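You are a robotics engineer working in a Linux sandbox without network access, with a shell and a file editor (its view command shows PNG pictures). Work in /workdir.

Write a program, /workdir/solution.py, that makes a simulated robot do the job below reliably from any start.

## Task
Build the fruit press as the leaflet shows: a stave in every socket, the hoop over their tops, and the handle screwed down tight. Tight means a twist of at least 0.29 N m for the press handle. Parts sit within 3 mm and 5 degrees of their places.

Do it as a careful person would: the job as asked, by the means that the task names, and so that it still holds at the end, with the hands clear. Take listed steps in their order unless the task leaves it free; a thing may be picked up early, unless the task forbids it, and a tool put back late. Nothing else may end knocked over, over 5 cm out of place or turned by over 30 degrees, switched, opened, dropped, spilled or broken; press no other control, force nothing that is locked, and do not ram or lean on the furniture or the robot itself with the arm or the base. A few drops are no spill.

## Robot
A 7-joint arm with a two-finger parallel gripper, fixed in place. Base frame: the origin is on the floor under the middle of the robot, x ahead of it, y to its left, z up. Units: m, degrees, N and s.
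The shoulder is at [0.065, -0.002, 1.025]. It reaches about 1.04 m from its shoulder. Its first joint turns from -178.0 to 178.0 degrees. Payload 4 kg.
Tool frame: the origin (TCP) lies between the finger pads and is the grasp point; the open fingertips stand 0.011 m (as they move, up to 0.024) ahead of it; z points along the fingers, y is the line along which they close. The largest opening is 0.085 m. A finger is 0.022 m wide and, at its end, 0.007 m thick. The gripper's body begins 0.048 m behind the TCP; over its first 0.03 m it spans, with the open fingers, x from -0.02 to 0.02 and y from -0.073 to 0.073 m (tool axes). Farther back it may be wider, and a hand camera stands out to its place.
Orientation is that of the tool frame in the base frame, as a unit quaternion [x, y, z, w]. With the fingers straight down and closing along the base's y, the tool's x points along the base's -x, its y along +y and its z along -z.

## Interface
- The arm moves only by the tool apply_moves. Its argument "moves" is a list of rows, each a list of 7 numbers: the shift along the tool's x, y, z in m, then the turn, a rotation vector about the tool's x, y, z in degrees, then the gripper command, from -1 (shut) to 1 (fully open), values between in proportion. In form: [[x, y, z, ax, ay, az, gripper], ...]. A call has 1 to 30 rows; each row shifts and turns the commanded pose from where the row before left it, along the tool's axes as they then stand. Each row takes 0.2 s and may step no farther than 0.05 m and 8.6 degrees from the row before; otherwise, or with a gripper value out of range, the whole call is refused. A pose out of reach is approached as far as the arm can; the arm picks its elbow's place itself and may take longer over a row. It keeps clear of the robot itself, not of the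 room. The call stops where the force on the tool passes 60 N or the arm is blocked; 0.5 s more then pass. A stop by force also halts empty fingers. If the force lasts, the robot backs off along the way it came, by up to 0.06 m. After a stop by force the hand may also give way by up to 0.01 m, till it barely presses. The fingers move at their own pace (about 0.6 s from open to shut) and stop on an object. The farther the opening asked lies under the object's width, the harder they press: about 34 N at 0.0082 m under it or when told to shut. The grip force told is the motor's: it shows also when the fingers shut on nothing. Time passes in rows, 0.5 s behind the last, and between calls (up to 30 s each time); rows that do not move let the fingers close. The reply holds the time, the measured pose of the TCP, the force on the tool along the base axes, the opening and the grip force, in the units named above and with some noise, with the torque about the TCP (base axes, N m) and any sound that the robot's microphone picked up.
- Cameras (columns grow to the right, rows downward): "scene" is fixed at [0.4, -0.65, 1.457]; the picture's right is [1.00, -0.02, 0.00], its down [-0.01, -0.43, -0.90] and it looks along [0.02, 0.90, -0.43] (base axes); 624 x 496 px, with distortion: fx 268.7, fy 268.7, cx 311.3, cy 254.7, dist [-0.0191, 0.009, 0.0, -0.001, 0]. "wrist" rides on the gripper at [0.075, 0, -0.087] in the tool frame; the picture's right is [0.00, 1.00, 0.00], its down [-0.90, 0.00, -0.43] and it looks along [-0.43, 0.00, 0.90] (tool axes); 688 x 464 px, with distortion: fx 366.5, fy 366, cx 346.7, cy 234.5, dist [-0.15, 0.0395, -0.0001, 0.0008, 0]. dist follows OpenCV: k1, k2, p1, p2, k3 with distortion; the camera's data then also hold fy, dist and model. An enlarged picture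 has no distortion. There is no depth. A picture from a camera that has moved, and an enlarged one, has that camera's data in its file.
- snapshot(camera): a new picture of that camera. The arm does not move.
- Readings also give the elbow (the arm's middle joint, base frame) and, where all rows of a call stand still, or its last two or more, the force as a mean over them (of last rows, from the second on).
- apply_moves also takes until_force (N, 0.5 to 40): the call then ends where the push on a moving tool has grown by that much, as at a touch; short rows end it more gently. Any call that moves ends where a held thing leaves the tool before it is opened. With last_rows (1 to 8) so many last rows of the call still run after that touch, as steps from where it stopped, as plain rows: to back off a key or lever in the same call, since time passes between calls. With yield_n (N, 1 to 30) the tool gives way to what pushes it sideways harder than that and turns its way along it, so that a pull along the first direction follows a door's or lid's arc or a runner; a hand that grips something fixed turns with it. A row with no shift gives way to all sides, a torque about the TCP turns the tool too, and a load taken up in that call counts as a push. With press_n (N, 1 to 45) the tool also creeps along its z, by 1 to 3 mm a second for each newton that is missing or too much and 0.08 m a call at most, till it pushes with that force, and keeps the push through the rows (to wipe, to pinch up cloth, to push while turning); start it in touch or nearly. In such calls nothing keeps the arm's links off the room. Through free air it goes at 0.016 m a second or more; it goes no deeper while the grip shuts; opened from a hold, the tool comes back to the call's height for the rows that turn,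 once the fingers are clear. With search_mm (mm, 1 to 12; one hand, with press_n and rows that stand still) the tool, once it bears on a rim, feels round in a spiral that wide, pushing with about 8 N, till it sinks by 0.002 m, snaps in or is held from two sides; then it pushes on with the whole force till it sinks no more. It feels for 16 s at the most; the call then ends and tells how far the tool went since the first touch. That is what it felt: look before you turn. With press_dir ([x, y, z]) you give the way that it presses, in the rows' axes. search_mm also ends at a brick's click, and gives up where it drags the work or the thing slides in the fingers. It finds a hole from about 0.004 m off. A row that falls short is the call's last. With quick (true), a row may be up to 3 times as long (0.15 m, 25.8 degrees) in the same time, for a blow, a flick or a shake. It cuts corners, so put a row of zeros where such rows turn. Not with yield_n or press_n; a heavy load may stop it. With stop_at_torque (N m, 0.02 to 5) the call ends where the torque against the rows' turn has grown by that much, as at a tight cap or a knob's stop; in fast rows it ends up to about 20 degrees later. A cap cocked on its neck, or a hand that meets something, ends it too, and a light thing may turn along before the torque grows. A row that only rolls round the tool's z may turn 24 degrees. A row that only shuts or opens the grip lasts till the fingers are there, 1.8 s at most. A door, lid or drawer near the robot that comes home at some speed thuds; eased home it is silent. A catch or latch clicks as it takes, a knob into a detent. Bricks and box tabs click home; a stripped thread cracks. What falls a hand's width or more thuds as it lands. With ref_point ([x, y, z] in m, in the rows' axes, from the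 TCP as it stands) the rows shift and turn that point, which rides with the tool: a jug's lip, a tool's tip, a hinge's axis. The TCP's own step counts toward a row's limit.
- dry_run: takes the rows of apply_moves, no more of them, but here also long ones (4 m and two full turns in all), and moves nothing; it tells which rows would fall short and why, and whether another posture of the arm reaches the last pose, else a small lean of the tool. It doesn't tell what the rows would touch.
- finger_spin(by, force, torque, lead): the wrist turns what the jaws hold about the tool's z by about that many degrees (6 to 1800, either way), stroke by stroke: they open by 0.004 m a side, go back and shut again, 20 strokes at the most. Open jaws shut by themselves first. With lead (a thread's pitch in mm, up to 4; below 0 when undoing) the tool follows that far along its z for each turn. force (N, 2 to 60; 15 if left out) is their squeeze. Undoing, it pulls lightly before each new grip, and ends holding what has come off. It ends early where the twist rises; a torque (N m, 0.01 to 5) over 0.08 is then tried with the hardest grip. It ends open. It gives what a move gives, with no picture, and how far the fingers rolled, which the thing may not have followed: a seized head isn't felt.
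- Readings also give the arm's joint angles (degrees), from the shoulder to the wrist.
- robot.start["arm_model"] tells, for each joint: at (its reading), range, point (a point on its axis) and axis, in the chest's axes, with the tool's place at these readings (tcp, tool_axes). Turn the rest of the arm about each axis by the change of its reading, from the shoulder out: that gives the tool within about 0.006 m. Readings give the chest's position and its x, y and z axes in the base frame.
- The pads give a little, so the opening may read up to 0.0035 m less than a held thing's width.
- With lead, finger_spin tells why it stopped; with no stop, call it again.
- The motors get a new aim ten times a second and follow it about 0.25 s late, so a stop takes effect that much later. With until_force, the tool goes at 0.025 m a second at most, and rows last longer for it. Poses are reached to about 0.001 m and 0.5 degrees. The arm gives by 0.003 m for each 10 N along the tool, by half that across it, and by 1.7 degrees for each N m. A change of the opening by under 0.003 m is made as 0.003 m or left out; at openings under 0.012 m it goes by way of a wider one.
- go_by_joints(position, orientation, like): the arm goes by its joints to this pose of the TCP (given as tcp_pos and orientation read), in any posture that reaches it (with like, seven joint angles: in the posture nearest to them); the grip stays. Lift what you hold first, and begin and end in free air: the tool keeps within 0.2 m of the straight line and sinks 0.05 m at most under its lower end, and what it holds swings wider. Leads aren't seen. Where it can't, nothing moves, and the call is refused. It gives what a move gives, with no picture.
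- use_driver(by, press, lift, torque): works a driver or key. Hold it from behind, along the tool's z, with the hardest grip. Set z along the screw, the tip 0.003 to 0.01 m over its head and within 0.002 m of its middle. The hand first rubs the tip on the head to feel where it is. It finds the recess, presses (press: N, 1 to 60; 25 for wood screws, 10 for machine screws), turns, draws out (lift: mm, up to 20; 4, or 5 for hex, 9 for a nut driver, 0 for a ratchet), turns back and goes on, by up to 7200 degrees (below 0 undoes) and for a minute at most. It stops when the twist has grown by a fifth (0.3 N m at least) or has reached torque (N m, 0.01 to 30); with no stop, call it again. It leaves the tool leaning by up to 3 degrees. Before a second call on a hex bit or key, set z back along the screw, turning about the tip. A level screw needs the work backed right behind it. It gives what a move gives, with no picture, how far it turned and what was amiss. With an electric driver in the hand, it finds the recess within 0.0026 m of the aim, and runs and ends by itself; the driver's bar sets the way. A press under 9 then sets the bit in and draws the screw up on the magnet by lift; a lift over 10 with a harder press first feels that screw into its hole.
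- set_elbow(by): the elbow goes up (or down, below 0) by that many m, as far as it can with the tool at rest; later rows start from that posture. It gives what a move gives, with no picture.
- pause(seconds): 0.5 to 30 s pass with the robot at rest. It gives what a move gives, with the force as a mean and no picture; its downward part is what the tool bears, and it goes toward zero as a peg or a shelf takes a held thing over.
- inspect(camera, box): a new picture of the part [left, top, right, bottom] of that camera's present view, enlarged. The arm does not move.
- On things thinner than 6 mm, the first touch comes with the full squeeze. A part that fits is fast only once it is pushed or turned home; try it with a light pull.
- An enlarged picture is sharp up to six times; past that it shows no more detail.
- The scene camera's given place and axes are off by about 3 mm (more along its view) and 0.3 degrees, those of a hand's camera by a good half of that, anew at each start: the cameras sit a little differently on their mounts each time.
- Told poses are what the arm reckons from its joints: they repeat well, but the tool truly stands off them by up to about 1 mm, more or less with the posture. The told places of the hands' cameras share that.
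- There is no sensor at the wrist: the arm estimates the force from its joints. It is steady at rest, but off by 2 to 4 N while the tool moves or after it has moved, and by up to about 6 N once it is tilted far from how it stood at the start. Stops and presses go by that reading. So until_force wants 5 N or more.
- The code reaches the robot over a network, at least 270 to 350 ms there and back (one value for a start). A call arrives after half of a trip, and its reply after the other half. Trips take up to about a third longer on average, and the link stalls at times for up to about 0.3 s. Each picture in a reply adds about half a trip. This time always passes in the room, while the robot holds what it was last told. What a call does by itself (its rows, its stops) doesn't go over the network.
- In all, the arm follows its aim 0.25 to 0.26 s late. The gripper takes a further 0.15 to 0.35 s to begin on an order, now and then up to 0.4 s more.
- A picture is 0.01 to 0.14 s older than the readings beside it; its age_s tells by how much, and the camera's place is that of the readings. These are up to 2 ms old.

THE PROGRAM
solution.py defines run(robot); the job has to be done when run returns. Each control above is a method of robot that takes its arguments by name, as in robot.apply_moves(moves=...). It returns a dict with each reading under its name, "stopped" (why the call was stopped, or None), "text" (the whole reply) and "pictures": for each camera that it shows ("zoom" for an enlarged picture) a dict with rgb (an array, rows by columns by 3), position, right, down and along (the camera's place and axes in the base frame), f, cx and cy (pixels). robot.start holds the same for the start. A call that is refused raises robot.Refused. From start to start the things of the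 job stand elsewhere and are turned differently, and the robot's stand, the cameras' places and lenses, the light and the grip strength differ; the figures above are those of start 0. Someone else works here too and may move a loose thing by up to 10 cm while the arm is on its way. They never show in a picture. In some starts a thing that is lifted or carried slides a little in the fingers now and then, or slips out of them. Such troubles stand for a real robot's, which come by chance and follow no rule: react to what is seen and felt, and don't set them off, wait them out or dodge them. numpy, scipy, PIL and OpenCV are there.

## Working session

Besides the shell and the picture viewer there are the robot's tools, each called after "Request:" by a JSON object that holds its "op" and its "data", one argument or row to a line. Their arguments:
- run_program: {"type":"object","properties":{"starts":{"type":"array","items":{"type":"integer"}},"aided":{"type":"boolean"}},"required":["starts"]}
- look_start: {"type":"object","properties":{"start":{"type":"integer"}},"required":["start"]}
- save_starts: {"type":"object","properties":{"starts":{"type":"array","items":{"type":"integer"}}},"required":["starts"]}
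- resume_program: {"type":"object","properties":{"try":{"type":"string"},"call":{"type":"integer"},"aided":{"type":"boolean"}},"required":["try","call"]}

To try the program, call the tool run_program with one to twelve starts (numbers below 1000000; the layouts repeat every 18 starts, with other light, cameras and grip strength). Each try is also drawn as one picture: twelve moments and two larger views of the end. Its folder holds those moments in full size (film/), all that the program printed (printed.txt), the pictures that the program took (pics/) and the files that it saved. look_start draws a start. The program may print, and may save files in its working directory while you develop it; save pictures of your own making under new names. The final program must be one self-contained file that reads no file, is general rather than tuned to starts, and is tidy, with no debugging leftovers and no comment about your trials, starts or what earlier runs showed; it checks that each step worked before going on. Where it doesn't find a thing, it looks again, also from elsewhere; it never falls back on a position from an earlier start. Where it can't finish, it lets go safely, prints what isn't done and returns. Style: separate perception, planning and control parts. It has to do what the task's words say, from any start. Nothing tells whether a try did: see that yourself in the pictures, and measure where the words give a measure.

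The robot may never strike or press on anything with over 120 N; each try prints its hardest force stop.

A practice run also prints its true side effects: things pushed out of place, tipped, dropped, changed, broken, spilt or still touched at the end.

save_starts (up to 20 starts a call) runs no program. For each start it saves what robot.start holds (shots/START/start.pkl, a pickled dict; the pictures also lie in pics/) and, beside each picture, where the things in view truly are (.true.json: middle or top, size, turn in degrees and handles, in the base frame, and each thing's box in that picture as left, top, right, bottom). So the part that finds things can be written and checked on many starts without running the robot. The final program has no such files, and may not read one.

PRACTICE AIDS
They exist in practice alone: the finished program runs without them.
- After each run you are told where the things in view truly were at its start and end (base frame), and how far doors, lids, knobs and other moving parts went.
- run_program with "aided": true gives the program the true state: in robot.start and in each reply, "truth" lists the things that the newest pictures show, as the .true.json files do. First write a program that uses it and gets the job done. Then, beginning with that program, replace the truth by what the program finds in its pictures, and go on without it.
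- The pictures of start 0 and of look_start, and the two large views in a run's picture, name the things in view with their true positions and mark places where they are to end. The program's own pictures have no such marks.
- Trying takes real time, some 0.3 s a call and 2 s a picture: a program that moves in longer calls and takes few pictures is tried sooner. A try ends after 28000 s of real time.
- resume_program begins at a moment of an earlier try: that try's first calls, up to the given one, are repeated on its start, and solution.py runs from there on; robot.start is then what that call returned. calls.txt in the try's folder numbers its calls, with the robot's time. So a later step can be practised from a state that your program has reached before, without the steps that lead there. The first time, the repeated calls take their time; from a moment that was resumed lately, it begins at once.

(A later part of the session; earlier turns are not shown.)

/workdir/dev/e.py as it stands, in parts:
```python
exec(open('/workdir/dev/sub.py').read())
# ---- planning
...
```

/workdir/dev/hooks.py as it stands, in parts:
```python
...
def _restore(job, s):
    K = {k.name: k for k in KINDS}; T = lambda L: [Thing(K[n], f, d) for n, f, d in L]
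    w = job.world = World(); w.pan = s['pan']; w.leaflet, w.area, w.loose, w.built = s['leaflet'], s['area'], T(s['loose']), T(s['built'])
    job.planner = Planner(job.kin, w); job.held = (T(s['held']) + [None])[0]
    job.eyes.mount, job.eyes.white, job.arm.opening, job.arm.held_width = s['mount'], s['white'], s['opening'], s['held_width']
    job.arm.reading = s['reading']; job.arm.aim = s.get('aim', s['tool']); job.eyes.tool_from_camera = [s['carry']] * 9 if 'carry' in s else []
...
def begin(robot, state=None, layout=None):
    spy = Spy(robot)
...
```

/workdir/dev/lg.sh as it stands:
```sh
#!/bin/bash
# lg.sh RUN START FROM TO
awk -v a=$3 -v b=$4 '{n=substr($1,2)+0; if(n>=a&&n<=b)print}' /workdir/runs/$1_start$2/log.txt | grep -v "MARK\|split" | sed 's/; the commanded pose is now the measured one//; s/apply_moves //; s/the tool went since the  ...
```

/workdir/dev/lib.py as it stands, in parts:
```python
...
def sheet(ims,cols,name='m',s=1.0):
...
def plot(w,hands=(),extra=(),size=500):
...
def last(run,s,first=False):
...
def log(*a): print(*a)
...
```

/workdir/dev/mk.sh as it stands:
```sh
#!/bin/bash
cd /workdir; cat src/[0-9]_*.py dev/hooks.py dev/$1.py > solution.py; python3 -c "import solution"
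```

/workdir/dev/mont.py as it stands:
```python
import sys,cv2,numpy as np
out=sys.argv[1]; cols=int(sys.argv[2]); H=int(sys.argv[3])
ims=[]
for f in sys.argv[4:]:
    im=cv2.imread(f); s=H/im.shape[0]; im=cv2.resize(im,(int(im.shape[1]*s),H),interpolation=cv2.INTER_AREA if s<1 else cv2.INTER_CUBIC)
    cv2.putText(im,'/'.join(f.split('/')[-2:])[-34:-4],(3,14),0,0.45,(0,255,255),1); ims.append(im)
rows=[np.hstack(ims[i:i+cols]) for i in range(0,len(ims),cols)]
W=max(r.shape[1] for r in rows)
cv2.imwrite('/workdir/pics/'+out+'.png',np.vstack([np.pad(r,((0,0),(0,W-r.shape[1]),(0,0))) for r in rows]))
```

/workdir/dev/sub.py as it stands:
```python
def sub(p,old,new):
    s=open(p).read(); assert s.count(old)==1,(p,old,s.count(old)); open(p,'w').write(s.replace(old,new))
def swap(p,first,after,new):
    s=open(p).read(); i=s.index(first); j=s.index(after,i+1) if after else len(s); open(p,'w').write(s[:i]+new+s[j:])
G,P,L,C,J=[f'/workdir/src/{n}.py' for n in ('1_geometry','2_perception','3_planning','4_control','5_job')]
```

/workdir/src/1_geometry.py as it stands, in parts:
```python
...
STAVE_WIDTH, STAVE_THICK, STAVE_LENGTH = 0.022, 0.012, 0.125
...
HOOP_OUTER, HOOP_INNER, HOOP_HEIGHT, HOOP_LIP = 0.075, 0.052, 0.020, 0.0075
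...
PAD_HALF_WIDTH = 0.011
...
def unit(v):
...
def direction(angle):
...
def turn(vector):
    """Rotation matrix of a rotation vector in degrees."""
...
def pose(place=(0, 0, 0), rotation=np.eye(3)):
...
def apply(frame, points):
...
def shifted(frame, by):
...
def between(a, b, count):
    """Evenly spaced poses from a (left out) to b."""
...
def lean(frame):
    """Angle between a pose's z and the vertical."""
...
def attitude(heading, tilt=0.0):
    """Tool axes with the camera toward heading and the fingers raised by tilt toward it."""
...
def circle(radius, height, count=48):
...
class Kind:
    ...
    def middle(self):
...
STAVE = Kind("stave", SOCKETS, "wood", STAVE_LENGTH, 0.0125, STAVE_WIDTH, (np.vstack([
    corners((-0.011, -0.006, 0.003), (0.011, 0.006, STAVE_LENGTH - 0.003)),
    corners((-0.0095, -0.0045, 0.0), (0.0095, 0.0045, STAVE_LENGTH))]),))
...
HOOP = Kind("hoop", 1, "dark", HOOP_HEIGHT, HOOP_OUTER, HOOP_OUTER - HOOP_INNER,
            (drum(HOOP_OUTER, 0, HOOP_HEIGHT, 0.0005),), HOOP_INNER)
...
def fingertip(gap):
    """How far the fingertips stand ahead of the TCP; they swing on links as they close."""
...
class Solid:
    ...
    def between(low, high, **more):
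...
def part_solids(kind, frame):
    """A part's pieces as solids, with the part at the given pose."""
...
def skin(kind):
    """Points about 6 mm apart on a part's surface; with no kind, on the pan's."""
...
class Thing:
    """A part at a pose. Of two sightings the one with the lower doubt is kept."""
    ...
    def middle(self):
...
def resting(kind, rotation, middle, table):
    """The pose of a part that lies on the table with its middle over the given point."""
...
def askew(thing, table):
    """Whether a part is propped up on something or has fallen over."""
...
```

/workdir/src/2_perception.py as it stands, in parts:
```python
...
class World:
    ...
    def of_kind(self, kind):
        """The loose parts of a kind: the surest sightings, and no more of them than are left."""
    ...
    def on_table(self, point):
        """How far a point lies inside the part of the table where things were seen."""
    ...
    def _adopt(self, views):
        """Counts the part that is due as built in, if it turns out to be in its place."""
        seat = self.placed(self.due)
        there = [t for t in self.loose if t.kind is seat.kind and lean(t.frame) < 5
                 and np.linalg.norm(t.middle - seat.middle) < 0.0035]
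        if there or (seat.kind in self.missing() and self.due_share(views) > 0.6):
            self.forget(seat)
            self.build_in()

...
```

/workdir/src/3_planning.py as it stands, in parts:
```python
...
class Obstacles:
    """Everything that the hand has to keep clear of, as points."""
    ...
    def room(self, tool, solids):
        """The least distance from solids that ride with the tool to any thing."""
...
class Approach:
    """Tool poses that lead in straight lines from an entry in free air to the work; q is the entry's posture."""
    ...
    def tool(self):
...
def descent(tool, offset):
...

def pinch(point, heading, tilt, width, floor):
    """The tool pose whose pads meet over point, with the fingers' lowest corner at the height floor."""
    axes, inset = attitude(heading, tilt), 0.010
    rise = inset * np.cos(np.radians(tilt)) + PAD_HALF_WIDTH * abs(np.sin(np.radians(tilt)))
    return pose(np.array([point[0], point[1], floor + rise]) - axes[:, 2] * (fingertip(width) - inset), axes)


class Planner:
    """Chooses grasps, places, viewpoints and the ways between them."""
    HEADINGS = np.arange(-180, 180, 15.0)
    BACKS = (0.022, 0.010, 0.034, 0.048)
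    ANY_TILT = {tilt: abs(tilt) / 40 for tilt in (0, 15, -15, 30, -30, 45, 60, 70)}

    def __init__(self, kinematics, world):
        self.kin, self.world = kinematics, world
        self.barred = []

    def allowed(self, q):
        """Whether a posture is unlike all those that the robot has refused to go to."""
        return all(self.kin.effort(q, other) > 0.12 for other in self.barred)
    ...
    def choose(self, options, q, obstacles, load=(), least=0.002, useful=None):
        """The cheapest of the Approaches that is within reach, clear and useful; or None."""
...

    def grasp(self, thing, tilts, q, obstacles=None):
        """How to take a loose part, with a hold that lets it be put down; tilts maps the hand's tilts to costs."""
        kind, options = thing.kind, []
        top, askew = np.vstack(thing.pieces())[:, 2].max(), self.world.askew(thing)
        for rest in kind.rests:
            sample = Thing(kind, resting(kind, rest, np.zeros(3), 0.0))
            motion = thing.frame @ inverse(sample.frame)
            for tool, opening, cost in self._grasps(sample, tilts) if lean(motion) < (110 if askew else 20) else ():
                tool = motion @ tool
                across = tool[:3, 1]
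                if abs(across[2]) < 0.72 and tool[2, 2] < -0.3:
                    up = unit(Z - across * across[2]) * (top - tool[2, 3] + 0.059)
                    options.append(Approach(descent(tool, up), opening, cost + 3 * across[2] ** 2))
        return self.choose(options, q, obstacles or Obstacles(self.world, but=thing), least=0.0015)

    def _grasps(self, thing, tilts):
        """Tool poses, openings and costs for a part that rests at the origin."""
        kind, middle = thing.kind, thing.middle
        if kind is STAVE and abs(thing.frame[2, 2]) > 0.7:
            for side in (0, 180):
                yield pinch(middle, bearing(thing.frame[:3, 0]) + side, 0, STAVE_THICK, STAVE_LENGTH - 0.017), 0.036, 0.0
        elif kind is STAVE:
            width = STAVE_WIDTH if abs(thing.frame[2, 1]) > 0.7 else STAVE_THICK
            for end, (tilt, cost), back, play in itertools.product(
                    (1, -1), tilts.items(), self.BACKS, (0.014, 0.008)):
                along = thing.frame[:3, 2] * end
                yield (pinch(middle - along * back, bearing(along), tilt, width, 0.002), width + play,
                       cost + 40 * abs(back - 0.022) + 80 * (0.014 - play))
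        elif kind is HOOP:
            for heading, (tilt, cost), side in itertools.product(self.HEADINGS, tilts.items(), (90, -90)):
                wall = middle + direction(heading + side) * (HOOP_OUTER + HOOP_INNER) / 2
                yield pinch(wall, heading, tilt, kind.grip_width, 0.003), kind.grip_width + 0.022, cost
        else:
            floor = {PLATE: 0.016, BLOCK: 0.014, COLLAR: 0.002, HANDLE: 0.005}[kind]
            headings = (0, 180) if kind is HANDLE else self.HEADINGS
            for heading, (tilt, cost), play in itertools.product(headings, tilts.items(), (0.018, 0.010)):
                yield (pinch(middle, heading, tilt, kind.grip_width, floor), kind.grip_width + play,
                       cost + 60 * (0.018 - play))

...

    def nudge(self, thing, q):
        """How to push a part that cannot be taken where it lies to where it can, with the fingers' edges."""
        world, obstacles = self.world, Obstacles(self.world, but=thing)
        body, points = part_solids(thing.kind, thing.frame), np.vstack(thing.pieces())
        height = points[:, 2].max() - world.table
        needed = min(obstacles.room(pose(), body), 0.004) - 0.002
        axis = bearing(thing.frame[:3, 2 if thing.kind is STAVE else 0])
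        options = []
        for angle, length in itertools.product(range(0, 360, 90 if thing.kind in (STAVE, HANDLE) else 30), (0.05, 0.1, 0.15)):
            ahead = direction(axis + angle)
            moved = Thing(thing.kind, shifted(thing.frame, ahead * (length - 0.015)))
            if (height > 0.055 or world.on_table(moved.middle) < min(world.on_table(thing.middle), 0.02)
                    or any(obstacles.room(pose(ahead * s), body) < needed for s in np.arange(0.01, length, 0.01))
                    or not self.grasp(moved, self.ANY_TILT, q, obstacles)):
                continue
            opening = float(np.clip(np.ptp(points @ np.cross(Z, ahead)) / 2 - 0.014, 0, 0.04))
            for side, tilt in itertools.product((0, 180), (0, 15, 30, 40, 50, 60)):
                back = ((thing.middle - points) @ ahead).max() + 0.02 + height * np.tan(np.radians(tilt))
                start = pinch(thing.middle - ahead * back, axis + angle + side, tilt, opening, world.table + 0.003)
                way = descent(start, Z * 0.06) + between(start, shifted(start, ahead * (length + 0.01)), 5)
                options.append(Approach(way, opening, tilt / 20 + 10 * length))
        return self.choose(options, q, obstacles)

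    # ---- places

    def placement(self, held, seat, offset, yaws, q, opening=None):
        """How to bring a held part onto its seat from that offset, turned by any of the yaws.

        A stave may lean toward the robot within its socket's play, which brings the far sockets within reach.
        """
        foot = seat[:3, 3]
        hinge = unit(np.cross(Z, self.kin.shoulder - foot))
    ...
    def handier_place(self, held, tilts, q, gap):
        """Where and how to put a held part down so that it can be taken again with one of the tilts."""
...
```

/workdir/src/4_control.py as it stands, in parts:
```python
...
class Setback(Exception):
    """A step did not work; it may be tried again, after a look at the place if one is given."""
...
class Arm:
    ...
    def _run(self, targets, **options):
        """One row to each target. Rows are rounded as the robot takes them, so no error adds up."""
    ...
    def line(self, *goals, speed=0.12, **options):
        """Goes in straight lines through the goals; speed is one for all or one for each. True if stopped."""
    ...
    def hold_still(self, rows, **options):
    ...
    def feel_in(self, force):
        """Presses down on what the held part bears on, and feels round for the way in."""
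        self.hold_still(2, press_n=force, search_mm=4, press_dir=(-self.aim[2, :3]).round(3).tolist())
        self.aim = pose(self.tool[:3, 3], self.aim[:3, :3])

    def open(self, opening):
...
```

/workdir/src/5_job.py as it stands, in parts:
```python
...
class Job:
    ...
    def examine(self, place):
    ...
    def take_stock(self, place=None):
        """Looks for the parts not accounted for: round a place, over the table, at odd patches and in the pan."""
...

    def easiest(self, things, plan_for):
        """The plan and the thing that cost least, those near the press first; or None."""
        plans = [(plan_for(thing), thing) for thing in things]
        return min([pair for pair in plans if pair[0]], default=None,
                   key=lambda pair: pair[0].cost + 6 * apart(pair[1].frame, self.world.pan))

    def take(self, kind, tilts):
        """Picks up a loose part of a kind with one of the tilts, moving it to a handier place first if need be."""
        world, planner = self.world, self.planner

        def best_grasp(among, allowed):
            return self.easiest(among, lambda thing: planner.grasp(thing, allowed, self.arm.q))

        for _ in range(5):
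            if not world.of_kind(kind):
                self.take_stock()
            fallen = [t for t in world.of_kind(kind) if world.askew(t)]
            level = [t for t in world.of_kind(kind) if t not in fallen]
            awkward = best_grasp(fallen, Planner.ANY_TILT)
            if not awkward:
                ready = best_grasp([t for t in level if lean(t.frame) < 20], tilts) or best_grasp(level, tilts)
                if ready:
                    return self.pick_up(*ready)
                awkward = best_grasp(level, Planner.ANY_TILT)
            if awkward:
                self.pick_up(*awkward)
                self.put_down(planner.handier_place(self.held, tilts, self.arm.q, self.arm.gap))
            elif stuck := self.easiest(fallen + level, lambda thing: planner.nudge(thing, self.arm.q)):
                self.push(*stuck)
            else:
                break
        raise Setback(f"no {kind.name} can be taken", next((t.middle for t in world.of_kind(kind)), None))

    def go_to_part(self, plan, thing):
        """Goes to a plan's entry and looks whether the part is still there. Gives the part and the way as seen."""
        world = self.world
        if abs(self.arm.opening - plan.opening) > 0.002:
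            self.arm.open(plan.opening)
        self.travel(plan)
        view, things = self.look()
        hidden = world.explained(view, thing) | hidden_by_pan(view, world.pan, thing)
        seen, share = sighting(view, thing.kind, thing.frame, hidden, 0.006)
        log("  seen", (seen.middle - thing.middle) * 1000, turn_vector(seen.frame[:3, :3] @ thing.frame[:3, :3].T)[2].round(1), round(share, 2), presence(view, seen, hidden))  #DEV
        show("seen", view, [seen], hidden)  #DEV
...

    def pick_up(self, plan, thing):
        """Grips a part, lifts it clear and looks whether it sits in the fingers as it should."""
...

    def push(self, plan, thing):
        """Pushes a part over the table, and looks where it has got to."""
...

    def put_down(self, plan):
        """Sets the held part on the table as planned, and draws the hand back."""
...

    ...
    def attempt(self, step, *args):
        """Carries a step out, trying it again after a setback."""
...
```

```bash
cd /workdir && dev/lg.sh 023 11 58 104 140 | grep -v "seat\|loose" | head -40; cd runs; python3 ../dev/mont.py m 4 300 $(ls 023_start11/00[678]*.jpg | tail -n 13 | sed -n '1,6p;8,9p')
```

```text
[59 134s] bring plate q [ 29.  53.   0.  57. -53.  92. 114.] cost 0.3
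[60 134s]   hold [-0.69  0.26  1.25] [-0.1   0.02 -0.15] 0.91
[60 134s]   pan [0. 0. 0.] 0.0 0.0 0
[60 134s]   wood 0 0
[63 139s]   pan [-0.72 -0.25 -0.  ] -0.0 1.0 324
[65 143s] bring plate q [ 29.  53.   0.  56. -53.  92. 114.] cost 0.2
[66 143s]   hold [-5.54  0.    3.5 ] [-0.    0.95  0.  ] 0.87
[66 143s]   pan [0. 0. 0.] 0.0 0.0 0
[67 151s]    ! heard: thud
[67 151s] SETBACK the part slipped out of the fingers
[69 156s] examine [428. 495. 770.] ['plate']
[77 179s]   hunt plate 627 [2.12 1.95 1.92 1.85 1.81] [430. 464. 804.]
[77 179s]   stray [430.8 492.  779.9] yaw -7.8 lean 17.7 [33 34 34 23] [38 38 38 39]
[77 179s]   missing []
[77 179s] take plate [428. 496. 794.] tilt 47 q [  74.   69.    0.   39.   41.   96. -116.] cost 1.4
[80 187s]   seen [8.33 8.55 0.  ] -0.0 0.18 None
[80 187s]   rivals [] 0.0008748387045715428
[80 187s] SETBACK the plate does not lie as it did
[80 187s] examine [428. 496. 770.] ['plate']
[89 212s]   hunt plate 650 [2.12 2.09 2.03 2.01 1.98] [398. 493. 804.]
[89 212s]   stray [427.1 496.5 740. ] yaw 37.2 lean 0.0 [0 0 1 1] [ 0 15 23 31]
[89 212s]   missing []
[89 212s] take block [447. 258. 758.] tilt 56 q [  6.  58.   0.  81. -43.  84. 147.] cost 1.9
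[92 220s]   seen [-1.4   0.06  0.  ] -0.0 0.82 0.8857203210815379
[98 233s] bring block q [ 28.  43.   0.  76. -59.  75. 116.] cost 0.3
[99 233s]   hold [0.14 0.32 0.92] [-0.04  0.12 -0.07] 0.96
[99 233s]   pan [-0.    0.11  0.  ] 0.01 0.96 71
[102 252s]   down [-0.  -0.4 -0.6] yaw 0.0 lean 0.2 [0.8 1.3 6.4]
```

View /workdir/pics/m.png

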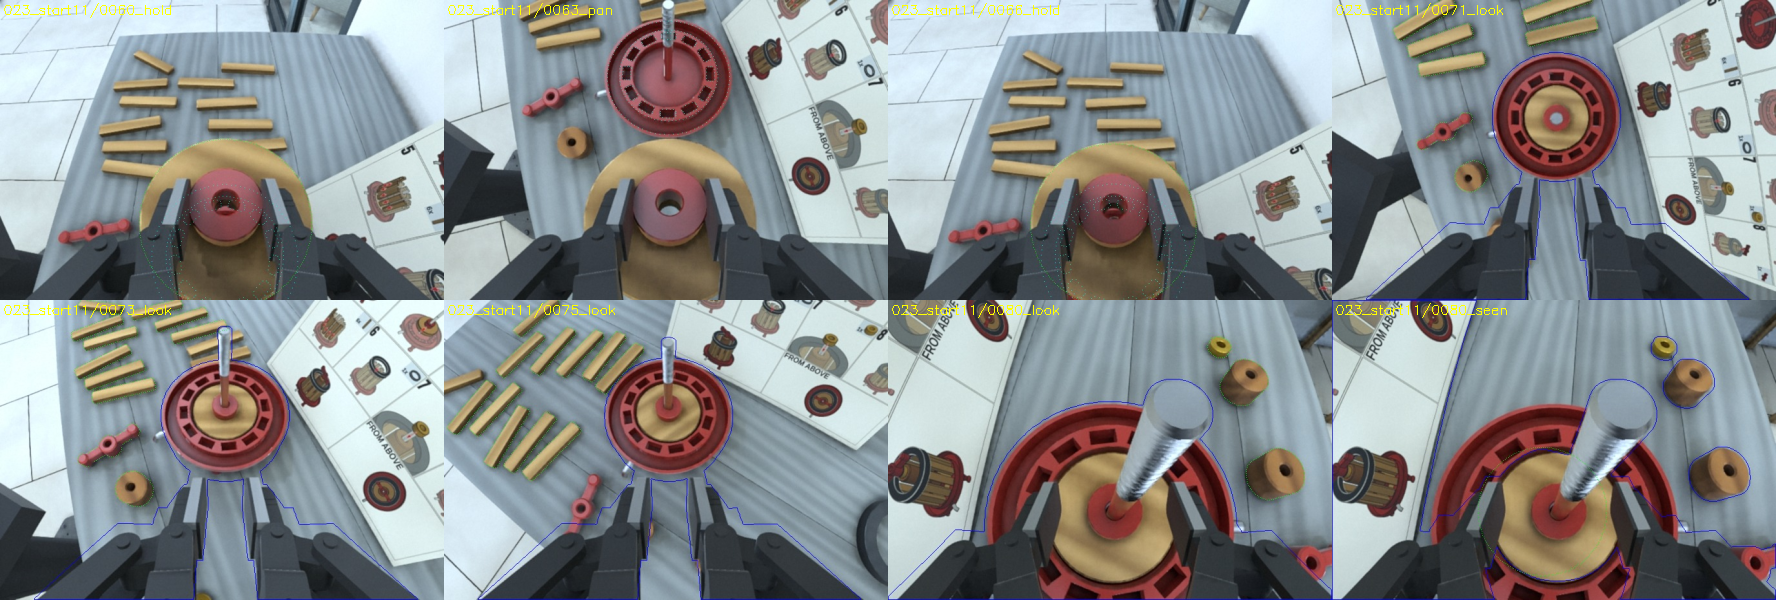

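```bash
cd /workdir && cp -r src src_bak4 && cat > dev/ed.py <<'EOF'
exec(open('/workdir/dev/sub.py').read())
sub(L,'self.BACKS, (0.014, 0.008)):','(0.022, 0.010, 0.034, 0.048, 0.058), (0.014, 0.008)):')
sub(L,'    BACKS = (0.022, 0.010, 0.034, 0.048)\n','')
swap(L,'    def nudge','    # ---- places','''    def drag(self, thing, q):
        """How to drag a part that cannot be taken where it lies to where it can, with the shut fingers on its top."""
        world, obstacles = self.world, Obstacles(self.world, but=thing)
        touches = [Approach(descent(pinch(point, heading, tilt, 0.0, point[2], PAD_HALF_WIDTH), Z * 0.05), 0.0,
                            tilt / 30 + 15 * np.linalg.norm(point - thing.middle))
                   for point in self._top_points(thing) if point[2] < world.table + 0.055
                   for heading in self.HEADINGS for tilt in (0, 15, 30, 45, 60)]
        touch = self.choose(touches, q, obstacles)
        if touch is None:
            return None
        body = part_solids(thing.kind, thing.frame)
        needed = min(obstacles.room(pose(), body), 0.004) - 0.002
        options = []
        for ahead, length in itertools.product(direction(self.HEADINGS), (0.04, 0.07, 0.1, 0.14)):
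            end = thing.middle + ahead * length
            if world.on_table(end) > min(world.on_table(thing.middle), 0.0) - 0.02:
                scrapes = sum(obstacles.room(pose(ahead * s), body) < needed for s in np.arange(0.01, length, 0.01))
                way = touch.way + between(touch.tool, shifted(touch.tool, ahead * length), 4)
                options.append(Approach(way, 0.0, 10 * length + scrapes - 40 * obstacles.room(pose(ahead * length), body)))

        def useful(option):
            moved = Thing(thing.kind, shifted(thing.frame, 0.8 * (option.tool - touch.tool)[:3, 3]))
            return self.grasp(moved, self.ANY_TILT, q, obstacles)

        return self.choose(options, q, obstacles, useful=useful)

    @staticmethod
    def _top_points(thing):
        if thing.kind is HOOP:
            return apply(thing.frame, circle((HOOP_INNER + HOOP_OUTER) / 2, HOOP_HEIGHT, 8))
        if thing.kind is STAVE:
            half = abs(thing.frame[2, :2]) @ [STAVE_WIDTH, STAVE_THICK] / 2
            return [thing.middle + thing.frame[:3, 2] * s + Z * half for s in (0, 0.03, -0.03, 0.055, -0.055)]
        return [np.r_[thing.middle[:2], apply(thing.frame, skin(thing.kind))[:, 2].max()]]

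''')
swap(L,'def pinch','class Planner','''def pinch(point, heading, tilt, width, floor):
    """The tool pose whose pads meet over point, with the fingers' lowest corner at the height floor."""
    axes, inset = attitude(heading, tilt), 0.010
    rise = inset * np.cos(np.radians(tilt)) + PAD_HALF_WIDTH * abs(np.sin(np.radians(tilt)))
    return pose(np.array([point[0], point[1], floor + rise]) - axes[:, 2] * (fingertip(width) - inset), axes)


def poke(point, heading, tilt):
    """The tool pose whose shut fingers bear on point, flat or with their lower edge."""
    return pose(point, attitude(heading, tilt)) @ pose((PAD_HALF_WIDTH * np.sign(tilt), 0, -fingertip(0.0)))


''')
sub(L,'''descent(pinch(point, heading, tilt, 0.0, point[2], PAD_HALF_WIDTH), Z * 0.05)''','descent(poke(point, heading, tilt), Z * 0.06)')
swap(J,'    def push','    def put_down','''    def drag(self, plan, thing):
        """Drags a part over the table under the fingertips, and looks where it has got to."""
        log("drag", thing.kind.name, (thing.middle * 1000).round(), ((plan.tool - plan.entry)[:3, 3] * 1000).round(), "tilt", round(180 - lean(plan.tool)))  #DEV
        _, way = self.go_to_part(plan, thing)
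        stroke = (way[-1] - way[0])[:3, 3] * [1, 1, 0]
        if not self.arm.line(way[1], shifted(way[-1], Z * 0.002 - stroke), speed=0.025, until_force=8):
            self.arm.wipe(stroke, 7)
        self.arm.rise(0.06, speed=0.06)
        self.examine(thing.middle + stroke)

''')
sub(J,'planner.nudge(thing, self.arm.q)):\n                self.push(*stuck)','planner.drag(thing, self.arm.q)):\n                self.drag(*stuck)')
sub(C,'''        self.hold_still(2, press_n=force, search_mm=4, press_dir=(-self.aim[2, :3]).round(3).tolist())
        self.aim = pose(self.tool[:3, 3], self.aim[:3, :3])
''','''        self._press([self.aim] * 2, force, search_mm=4)

    def wipe(self, stroke, force):
        """Presses down, and keeps pressing along a level stroke."""
        count = 1 + int(np.linalg.norm(stroke) / 0.006)
        self._press([self.aim] * 3 + between(self.aim, shifted(self.aim, stroke), count), force)

    def _press(self, targets, force, **options):
        self._run(targets, press_n=force, press_dir=(-self.aim[2, :3]).round(3).tolist(), **options)
        self.aim = pose(self.tool[:3, 3], self.aim[:3, :3])
''')
sub(P,'''        there = [t for t in self.loose if t.kind is seat.kind and lean(t.frame) < 5
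                 and np.linalg.norm(t.middle - seat.middle) < 0.0035]''','''        there = [t for t in self.loose if t.kind is seat.kind and np.linalg.norm(t.middle - seat.middle) < 0.004
                 and (t.kind is not STAVE or lean(t.frame) < 5)]''')
sub('/workdir/dev/hooks.py',"job.planner = Planner(job.kin, w);","w.due = (T(s.get('due', [])) + [None])[0]; job.planner = Planner(job.kin, w);")
EOF
python3 dev/ed.py; cat > dev/t.py <<'EOF'
exec(open('/workdir/dev/lib.py').read())
for s in (6,7):
    st,w,pl,held=last('023',s); t=w.of_kind(STAVE)[0]; t0=time.time()
    p=pl.drag(t,st['q']); print(time.time()-t0,p and (round(p.cost,1),round(180-lean(p.tool)),(p.tool-p.entry)[:3,3]))
st,w,pl,held=last('021',6); t=w.of_kind(STAVE)[0]; p=pl.drag(t,st['q']); print(p and (round(p.cost,1),round(180-lean(p.tool)),(p.tool-p.entry)[:3,3]))
ims=[]
for s in (6,7):
  st,w,pl,held=last('023',s); rng=np.random.default_rng(s); bad=[]; n=0
  for _ in range(60):
    m=w.pan[:3,3]+direction(rng.uniform(0,360))*rng.uniform(0.08,0.17)
    t=Thing(STAVE,resting(STAVE,turn(Z*rng.uniform(0,180))@turn(X*90),m,w.table)); w.loose=[t]
    if pl.grasp(t,pl.ANY_TILT,st['q']) is None:
        n+=1
        if pl.drag(t,st['q']) is None: bad.append(t)
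  print(n,len(bad)); w.loose=[]; ims.append(plot(w,extra=bad,size=600)[100:400])
sheet(ims,2)
EOF
time python3 dev/t.py; cat > dev/x2.py <<'EOF'
LIMIT=99
def run(robot):
    job=begin(robot,'/workdir/runs/023_start7/state_setback481.pkl',7)
    job.attempt(job.install,job.world.due)
EOF
dev/mk.sh x2; sed -n '484,490p' runs/023_start7/calls.txt | cut -c1-100; grep "^481 " runs/023_start7/trace.txt | cut -c1-60
```

```text
6.181136131286621 (np.float64(1.7), 60, array([-0.03, -0.1 , -0.06]))
0.8821127414703369 (np.float64(-0.1), 0, array([ 0.01,  0.04, -0.06]))
(-0.1, 30, array([ 0.  , -0.1 , -0.06]))
25 14
16 3
484 1043.4 s go_by_joints
485 1043.7 s snapshot
486 1047.5 s go_by_joints
487 1047.9 s snapshot
488 1061.8 s go_by_joints
489 1062.1 s snapshot
490 1070.0 s go_by_joints
481 1031.8 snapshot {'camera': 'wrist'} ->
real	5m30.252s
user	5m30.309s
sys	0m0.048s
```

View /workdir/pics/m.png

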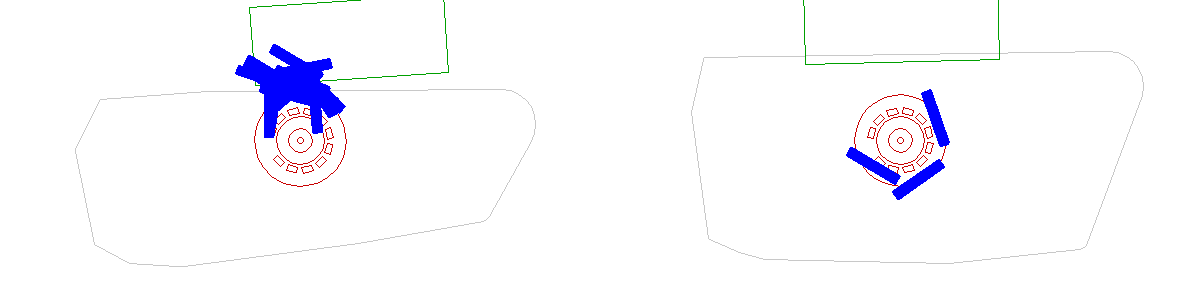

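```bash
cd /workdir && cat > dev/ed.py <<'EOF'
exec(open('/workdir/dev/sub.py').read())
swap(J,'    def easiest','    def go_to_part','''    def take(self, kind, tilts):
        """Picks up a loose part of a kind with one of the tilts, moving it to a handier place first if need be."""
        for _ in range(5):
            if not self.world.of_kind(kind):
                self.take_stock()
            how, plan, thing = self.planner.fetch(kind, tilts, self.arm.q)
            if how is None:
                break
            if how == "drag":
                self.drag(plan, thing)
                continue
            self.pick_up(plan, thing)
            if how == "use":
                return
            self.put_down(self.planner.handier_place(self.held, tilts, self.arm.q, self.arm.gap))
        raise Setback(f"no {kind.name} can be taken", next((t.middle for t in self.world.of_kind(kind)), None))

''')
sub(L,'''    def grasp(self, thing, tilts, q, obstacles=None):''','''    def fetch(self, kind, tilts, q):
        """Which loose part to go for and the plan for it: to "use" it, or first to "move" or to "drag" it.

        Parts that have fallen, or lie where the growing press will be in the way, come first.
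        """
        world = self.world
        means = {"use": lambda t: None if world.askew(t) else self.grasp(t, tilts, q),
                 "move": lambda t: self.grasp(t, self.ANY_TILT, q), "drag": lambda t: self.drag(t, q)}
        things = world.of_kind(kind)
        nook = world.pan[:3, 3] + unit((world.pan[:3, 3] - self.kin.shoulder) * [1, 1, 0]) * 0.03
        upright = [t for t in things if lean(t.frame) < 20]
        urgent = [t for t in things if world.askew(t) or np.linalg.norm(t.middle - nook) < 0.14]
        for among, hows in ((upright, ["use"]), (urgent, means), (things, means)):
            for how in hows:
                plans = [(how, plan, t) for t in among for plan in [means[how](t)] if plan]
                if plans:
                    return min(plans, key=lambda each: each[1].cost + 6 * np.linalg.norm(each[2].middle - nook))
        return None, None, None

    def grasp(self, thing, tilts, q, obstacles=None):''')
EOF
python3 dev/ed.py; dev/mk.sh x2
```

```text
(no output)
```

Request:
{"op": "resume_program", "data": {
  "try": "023_start7",
  "call": 481
}}

```text
start 7: the program ran to its end; ended at 1120 s after 44 calls; force stops 0; side effects: none; picture: runs/024_start7/film.png
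truly, at the start (base frame, m): fruit press pan middle [0.637, -0.049, 0.843], turned -89.0 degrees; pressing plate middle [0.603, -0.302, 0.755], turned -52.0 degrees; pressing block middle [0.436, -0.431, 0.758], turned -41.0 degrees; pressing block middle [0.444, -0.348, 0.758], turned -69.0 degrees; pressing block middle [0.407, -0.151, 0.758], turned 110.0 degrees; thrust collar middle [0.555, -0.194, 0.746], turned 170.0 degrees; oak stave middle [0.47, 0.092, 0.746], turned -98.0 degrees; oak stave middle [0.464, 0.146, 0.746], turned -87.0 degrees; oak stave middle [0.466, 0.191, 0.746], turned -87.0 degrees; oak stave middle [0.453, 0.234, 0.746], turned -92.0 degrees; oak stave middle [0.467, 0.283, 0.746], turned -96.0 degrees; oak stave middle [0.495, 0.348, 0.746], turned -98.0 degrees; oak stave middle [0.678, 0.082, 0.746], turned -91.0 degrees; oak stave middle [0.679, 0.132, 0.746], turned -92.0 degrees; oak stave middle [0.632, 0.191, 0.746], turned -101.0 degrees; oak stave middle [0.614, 0.247, 0.746], turned -94.0 degrees
truly, at the end (base frame, m): fruit press pan middle [0.637, -0.049, 0.843], turned -89.0 degrees; pressing plate middle [0.649, -0.05, 0.795], turned -20.0 degrees; pressing block middle [0.649, -0.05, 0.9], turned -10.0 degrees; pressing block middle [0.649, -0.048, 0.828], turned -13.0 degrees; pressing block middle [0.649, -0.048, 0.864], turned -169.0 degrees; thrust collar middle [0.555, -0.194, 0.746], turned 170.0 degrees; oak stave middle [0.604, -0.094, 0.842], turned 135.0 degrees; oak stave middle [0.603, -0.004, 0.842], turned -134.0 degrees; oak stave middle [0.587, -0.032, 0.842], turned 76.0 degrees; oak stave middle [0.588, -0.066, 0.842], turned 106.0 degrees; oak stave middle [0.633, -0.111, 0.842], turned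 166.0 degrees; oak stave middle [0.665, 0.013, 0.842], turned -14.0 degrees; oak stave middle [0.631, 0.013, 0.842], turned 16.0 degrees; oak stave middle [0.682, -0.386, 0.746], turned -145.0 degrees; oak stave middle [0.666, -0.111, 0.842], turned 16.0 degrees; oak stave middle [0.695, -0.094, 0.842], turned -134.0 degrees
```

```bash
cd /workdir && ls && wc -l src/*.py && cat dev/mk.sh dev/hooks.py dev/x1.py dev/sb.sh dev/lg.sh
```

```text
dev
pics
runs
shots
solution.py
src
src_bak1
src_bak2
src_bak3
src_bak4
start0
   329 src/1_geometry.py
   851 src/2_perception.py
   469 src/3_planning.py
   164 src/4_control.py
   540 src/5_job.py
  2353 total
#!/bin/bash
cd /workdir; cat src/[0-9]_*.py dev/hooks.py dev/$1.py > solution.py; python3 -c "import solution"
import pickle, time, os
np.set_printoptions(precision=2, suppress=True, linewidth=200)
_S = dict(n=0, t=0.0, t0=time.time(), f=None)
def log(*a):
    if _S['f'] is None: _S['f'] = open('log.txt', 'a')
    print(f"[{_S['n']} {_S['t']:.0f}s]", *a, file=_S['f'], flush=True)
def P(f):
    return f"{(f[:3,3]*1000).round(1)} yaw {bearing(f[:3,0]):.1f} lean {lean(f):.1f}"
def show(name, view, things=(), hidden=None, pan=None):
    im = view.picture['rgb'][..., ::-1].copy()
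    if hidden is not None: cv2.drawContours(im, cv2.findContours(hidden.astype(np.uint8), cv2.RETR_LIST, cv2.CHAIN_APPROX_NONE)[0], -1, (255, 0, 0), 1)
    pts = [(apply(t.frame, outline(view, t.kind, t.frame)[0]), (0, 255, 0)) for t in things]
    if pan is not None: pts.append((apply(pan, pan_edges()[0]), (255, 255, 0)))
    for Q, c in pts:
        for u in view.project(Q): cv2.circle(im, tuple(int(v) for v in np.round(u)), 0, c, -1)
    os.makedirs('d', exist_ok=True)
    cv2.imwrite(f"{_S['n']:04d}_{name}.jpg", im, [1, 92])
def _state(job):
    w = job.world
    if w.pan is None: return None
    T = lambda L: [(t.kind.name, t.frame, t.doubt) for t in L]
    return dict(pan=w.pan, leaflet=w.leaflet, area=w.area, loose=T(w.loose), built=T(w.built), held=T([job.held] if job.held else []), due=T([w.due] if w.due else []),
                carry=rigid(np.median(job.eyes.tool_from_camera, 0)) if job.eyes.tool_from_camera else np.eye(4), aim=job.arm.aim, mount=job.eyes.mount, white=job.eyes.white, opening=job.arm.opening, held_width=job.arm.held_width, tool=job.arm.tool, gap=job.arm.gap, q=job.arm.q,
                reading={k: v for k, v in job.arm.reading.items() if k != 'pictures'})
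def _restore(job, s):
    K = {k.name: k for k in KINDS}; T = lambda L: [Thing(K[n], f, d) for n, f, d in L]
    w = job.world = World(); w.pan = s['pan']; w.leaflet, w.area, w.loose, w.built = s['leaflet'], s['area'], T(s['loose']), T(s['built'])
    w.due = (T(s.get('due', [])) + [None])[0]; job.planner = Planner(job.kin, w); job.held = (T(s['held']) + [None])[0]
    job.eyes.mount, job.eyes.white, job.arm.opening, job.arm.held_width = s['mount'], s['white'], s['opening'], s['held_width']
    job.arm.reading = s['reading']; job.arm.aim = s.get('aim', s['tool']); job.eyes.tool_from_camera = [s['carry']] * 9 if 'carry' in s else []
def mark(job, name):
    log('MARK', name); pickle.dump(_state(job), open(f'state_{name}.pkl', 'wb'))
class Spy:
    def __init__(s, robot): s._r = robot; s.start = robot.start; s.Refused = robot.Refused; s.job = None; s.f = open('trace.txt', 'w'); s.truth = None
    def __getattr__(s, name):
        def call(**kw):
            r = getattr(s._r, name)(**kw); _S['n'] += 1; _S['t'] = r.get('time_s', _S['t'])
            k = {a: (b if a != 'moves' else (len(b), (np.sum(b, 0)[:6] * [1e3, 1e3, 1e3, 1, 1, 1]).round(1).tolist(), round(b[-1][6], 2))) for a, b in kw.items() if a not in ('position', 'orientation', 'like')}
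            print(_S['n'], _S['t'], name, k, '->', *[r.get(x) for x in ('tcp_pos', 'force', 'moment', 'finger_gap', 'grasp_force', 'joint angles') if x in r], file=s.f, flush=True)
            known = ('time_s', 'tcp_pos', 'orientation', 'force', 'mean force', 'moment', 'finger_gap', 'grasp_force', 'joint angles', 'elbow', 'joints allow', 'chest', 'pictures')
            extra = [l for l in r['text'].split('\n') if not l.startswith(known)]
            if extra and name not in ('snapshot', 'inspect'): log('   !', name, ' | '.join(extra).replace("the force on the tool changed by as much as was asked; the commanded pose now lies on the row's line, as far along as the tool got", 'touch')[:300])
            if r.get('pictures'): s.truth = r.get('truth')
            for pic in r.get('pictures', {}).values():
                d = {a: b for a, b in pic.items() if a != 'rgb'}; d['png'] = cv2.imencode('.png', pic['rgb'])[1]; d['state'] = _state(s.job); d['truth'] = r.get('truth')
                pickle.dump(d, open(f"{_S['n']:04d}.pkl", 'wb'))
            return r
        return call
def begin(robot, state=None, layout=None):
    spy = Spy(robot)
    if state: spy.start = pickle.load(open(f'/workdir/shots/{layout}/start.pkl', 'rb'))
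    job = spy.job = Job(spy)
    if state: _restore(job, pickle.load(open(state, 'rb')))
    return job
def side(job, name, pts):
    v = View(job.robot.start['pictures']['scene'])
    show(name, View(job.robot.inspect(camera='scene', box=v.box_around(pts))['pictures']['zoom']))
def SPOIL(): return np.zeros(3)
def DROP(job, where): pass
LIMIT=99
def run(robot):
    job=begin(robot); log('wall',time.strftime('%H:%M:%S'))
    try: job.build()
    except Exception as e:
        import traceback; log('GAVE UP',traceback.format_exc()); print('GAVE UP',repr(e))
    log('END wall',time.strftime('%H:%M:%S'),'cpu',time.process_time())
    print('real',round(time.time()-_S['t0']),'built',len(job.world.built))
#!/bin/bash
cd /workdir; for d in $(ls -dv runs/$1_*); do echo "== $d splits $(grep -c split $d/log.txt) $(grep END $d/log.txt | sed 's/END wall//' | cut -c1-40)"; grep -E "SETBACK|left the tool|heard|sound|thud|crack|blocked|short|rivals" $d/log.txt | cut -c1-150 | uniq -f2 -c | sed 's/^ *//;s/SETBACK //' ; done
#!/bin/bash
# lg.sh RUN START FROM TO
awk -v a=$3 -v b=$4 '{n=substr($1,2)+0; if(n>=a&&n<=b)print}' /workdir/runs/$1_start$2/log.txt | grep -v "MARK\|split" | sed 's/; the commanded pose is now the measured one//; s/apply_moves //; s/the tool went since the first touch/went/; s/the torque grew by the amount asked/TORQUE/; s/it sank and bears again, or is held from two sides/sank/' | cut -c1-${5:-170}
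```

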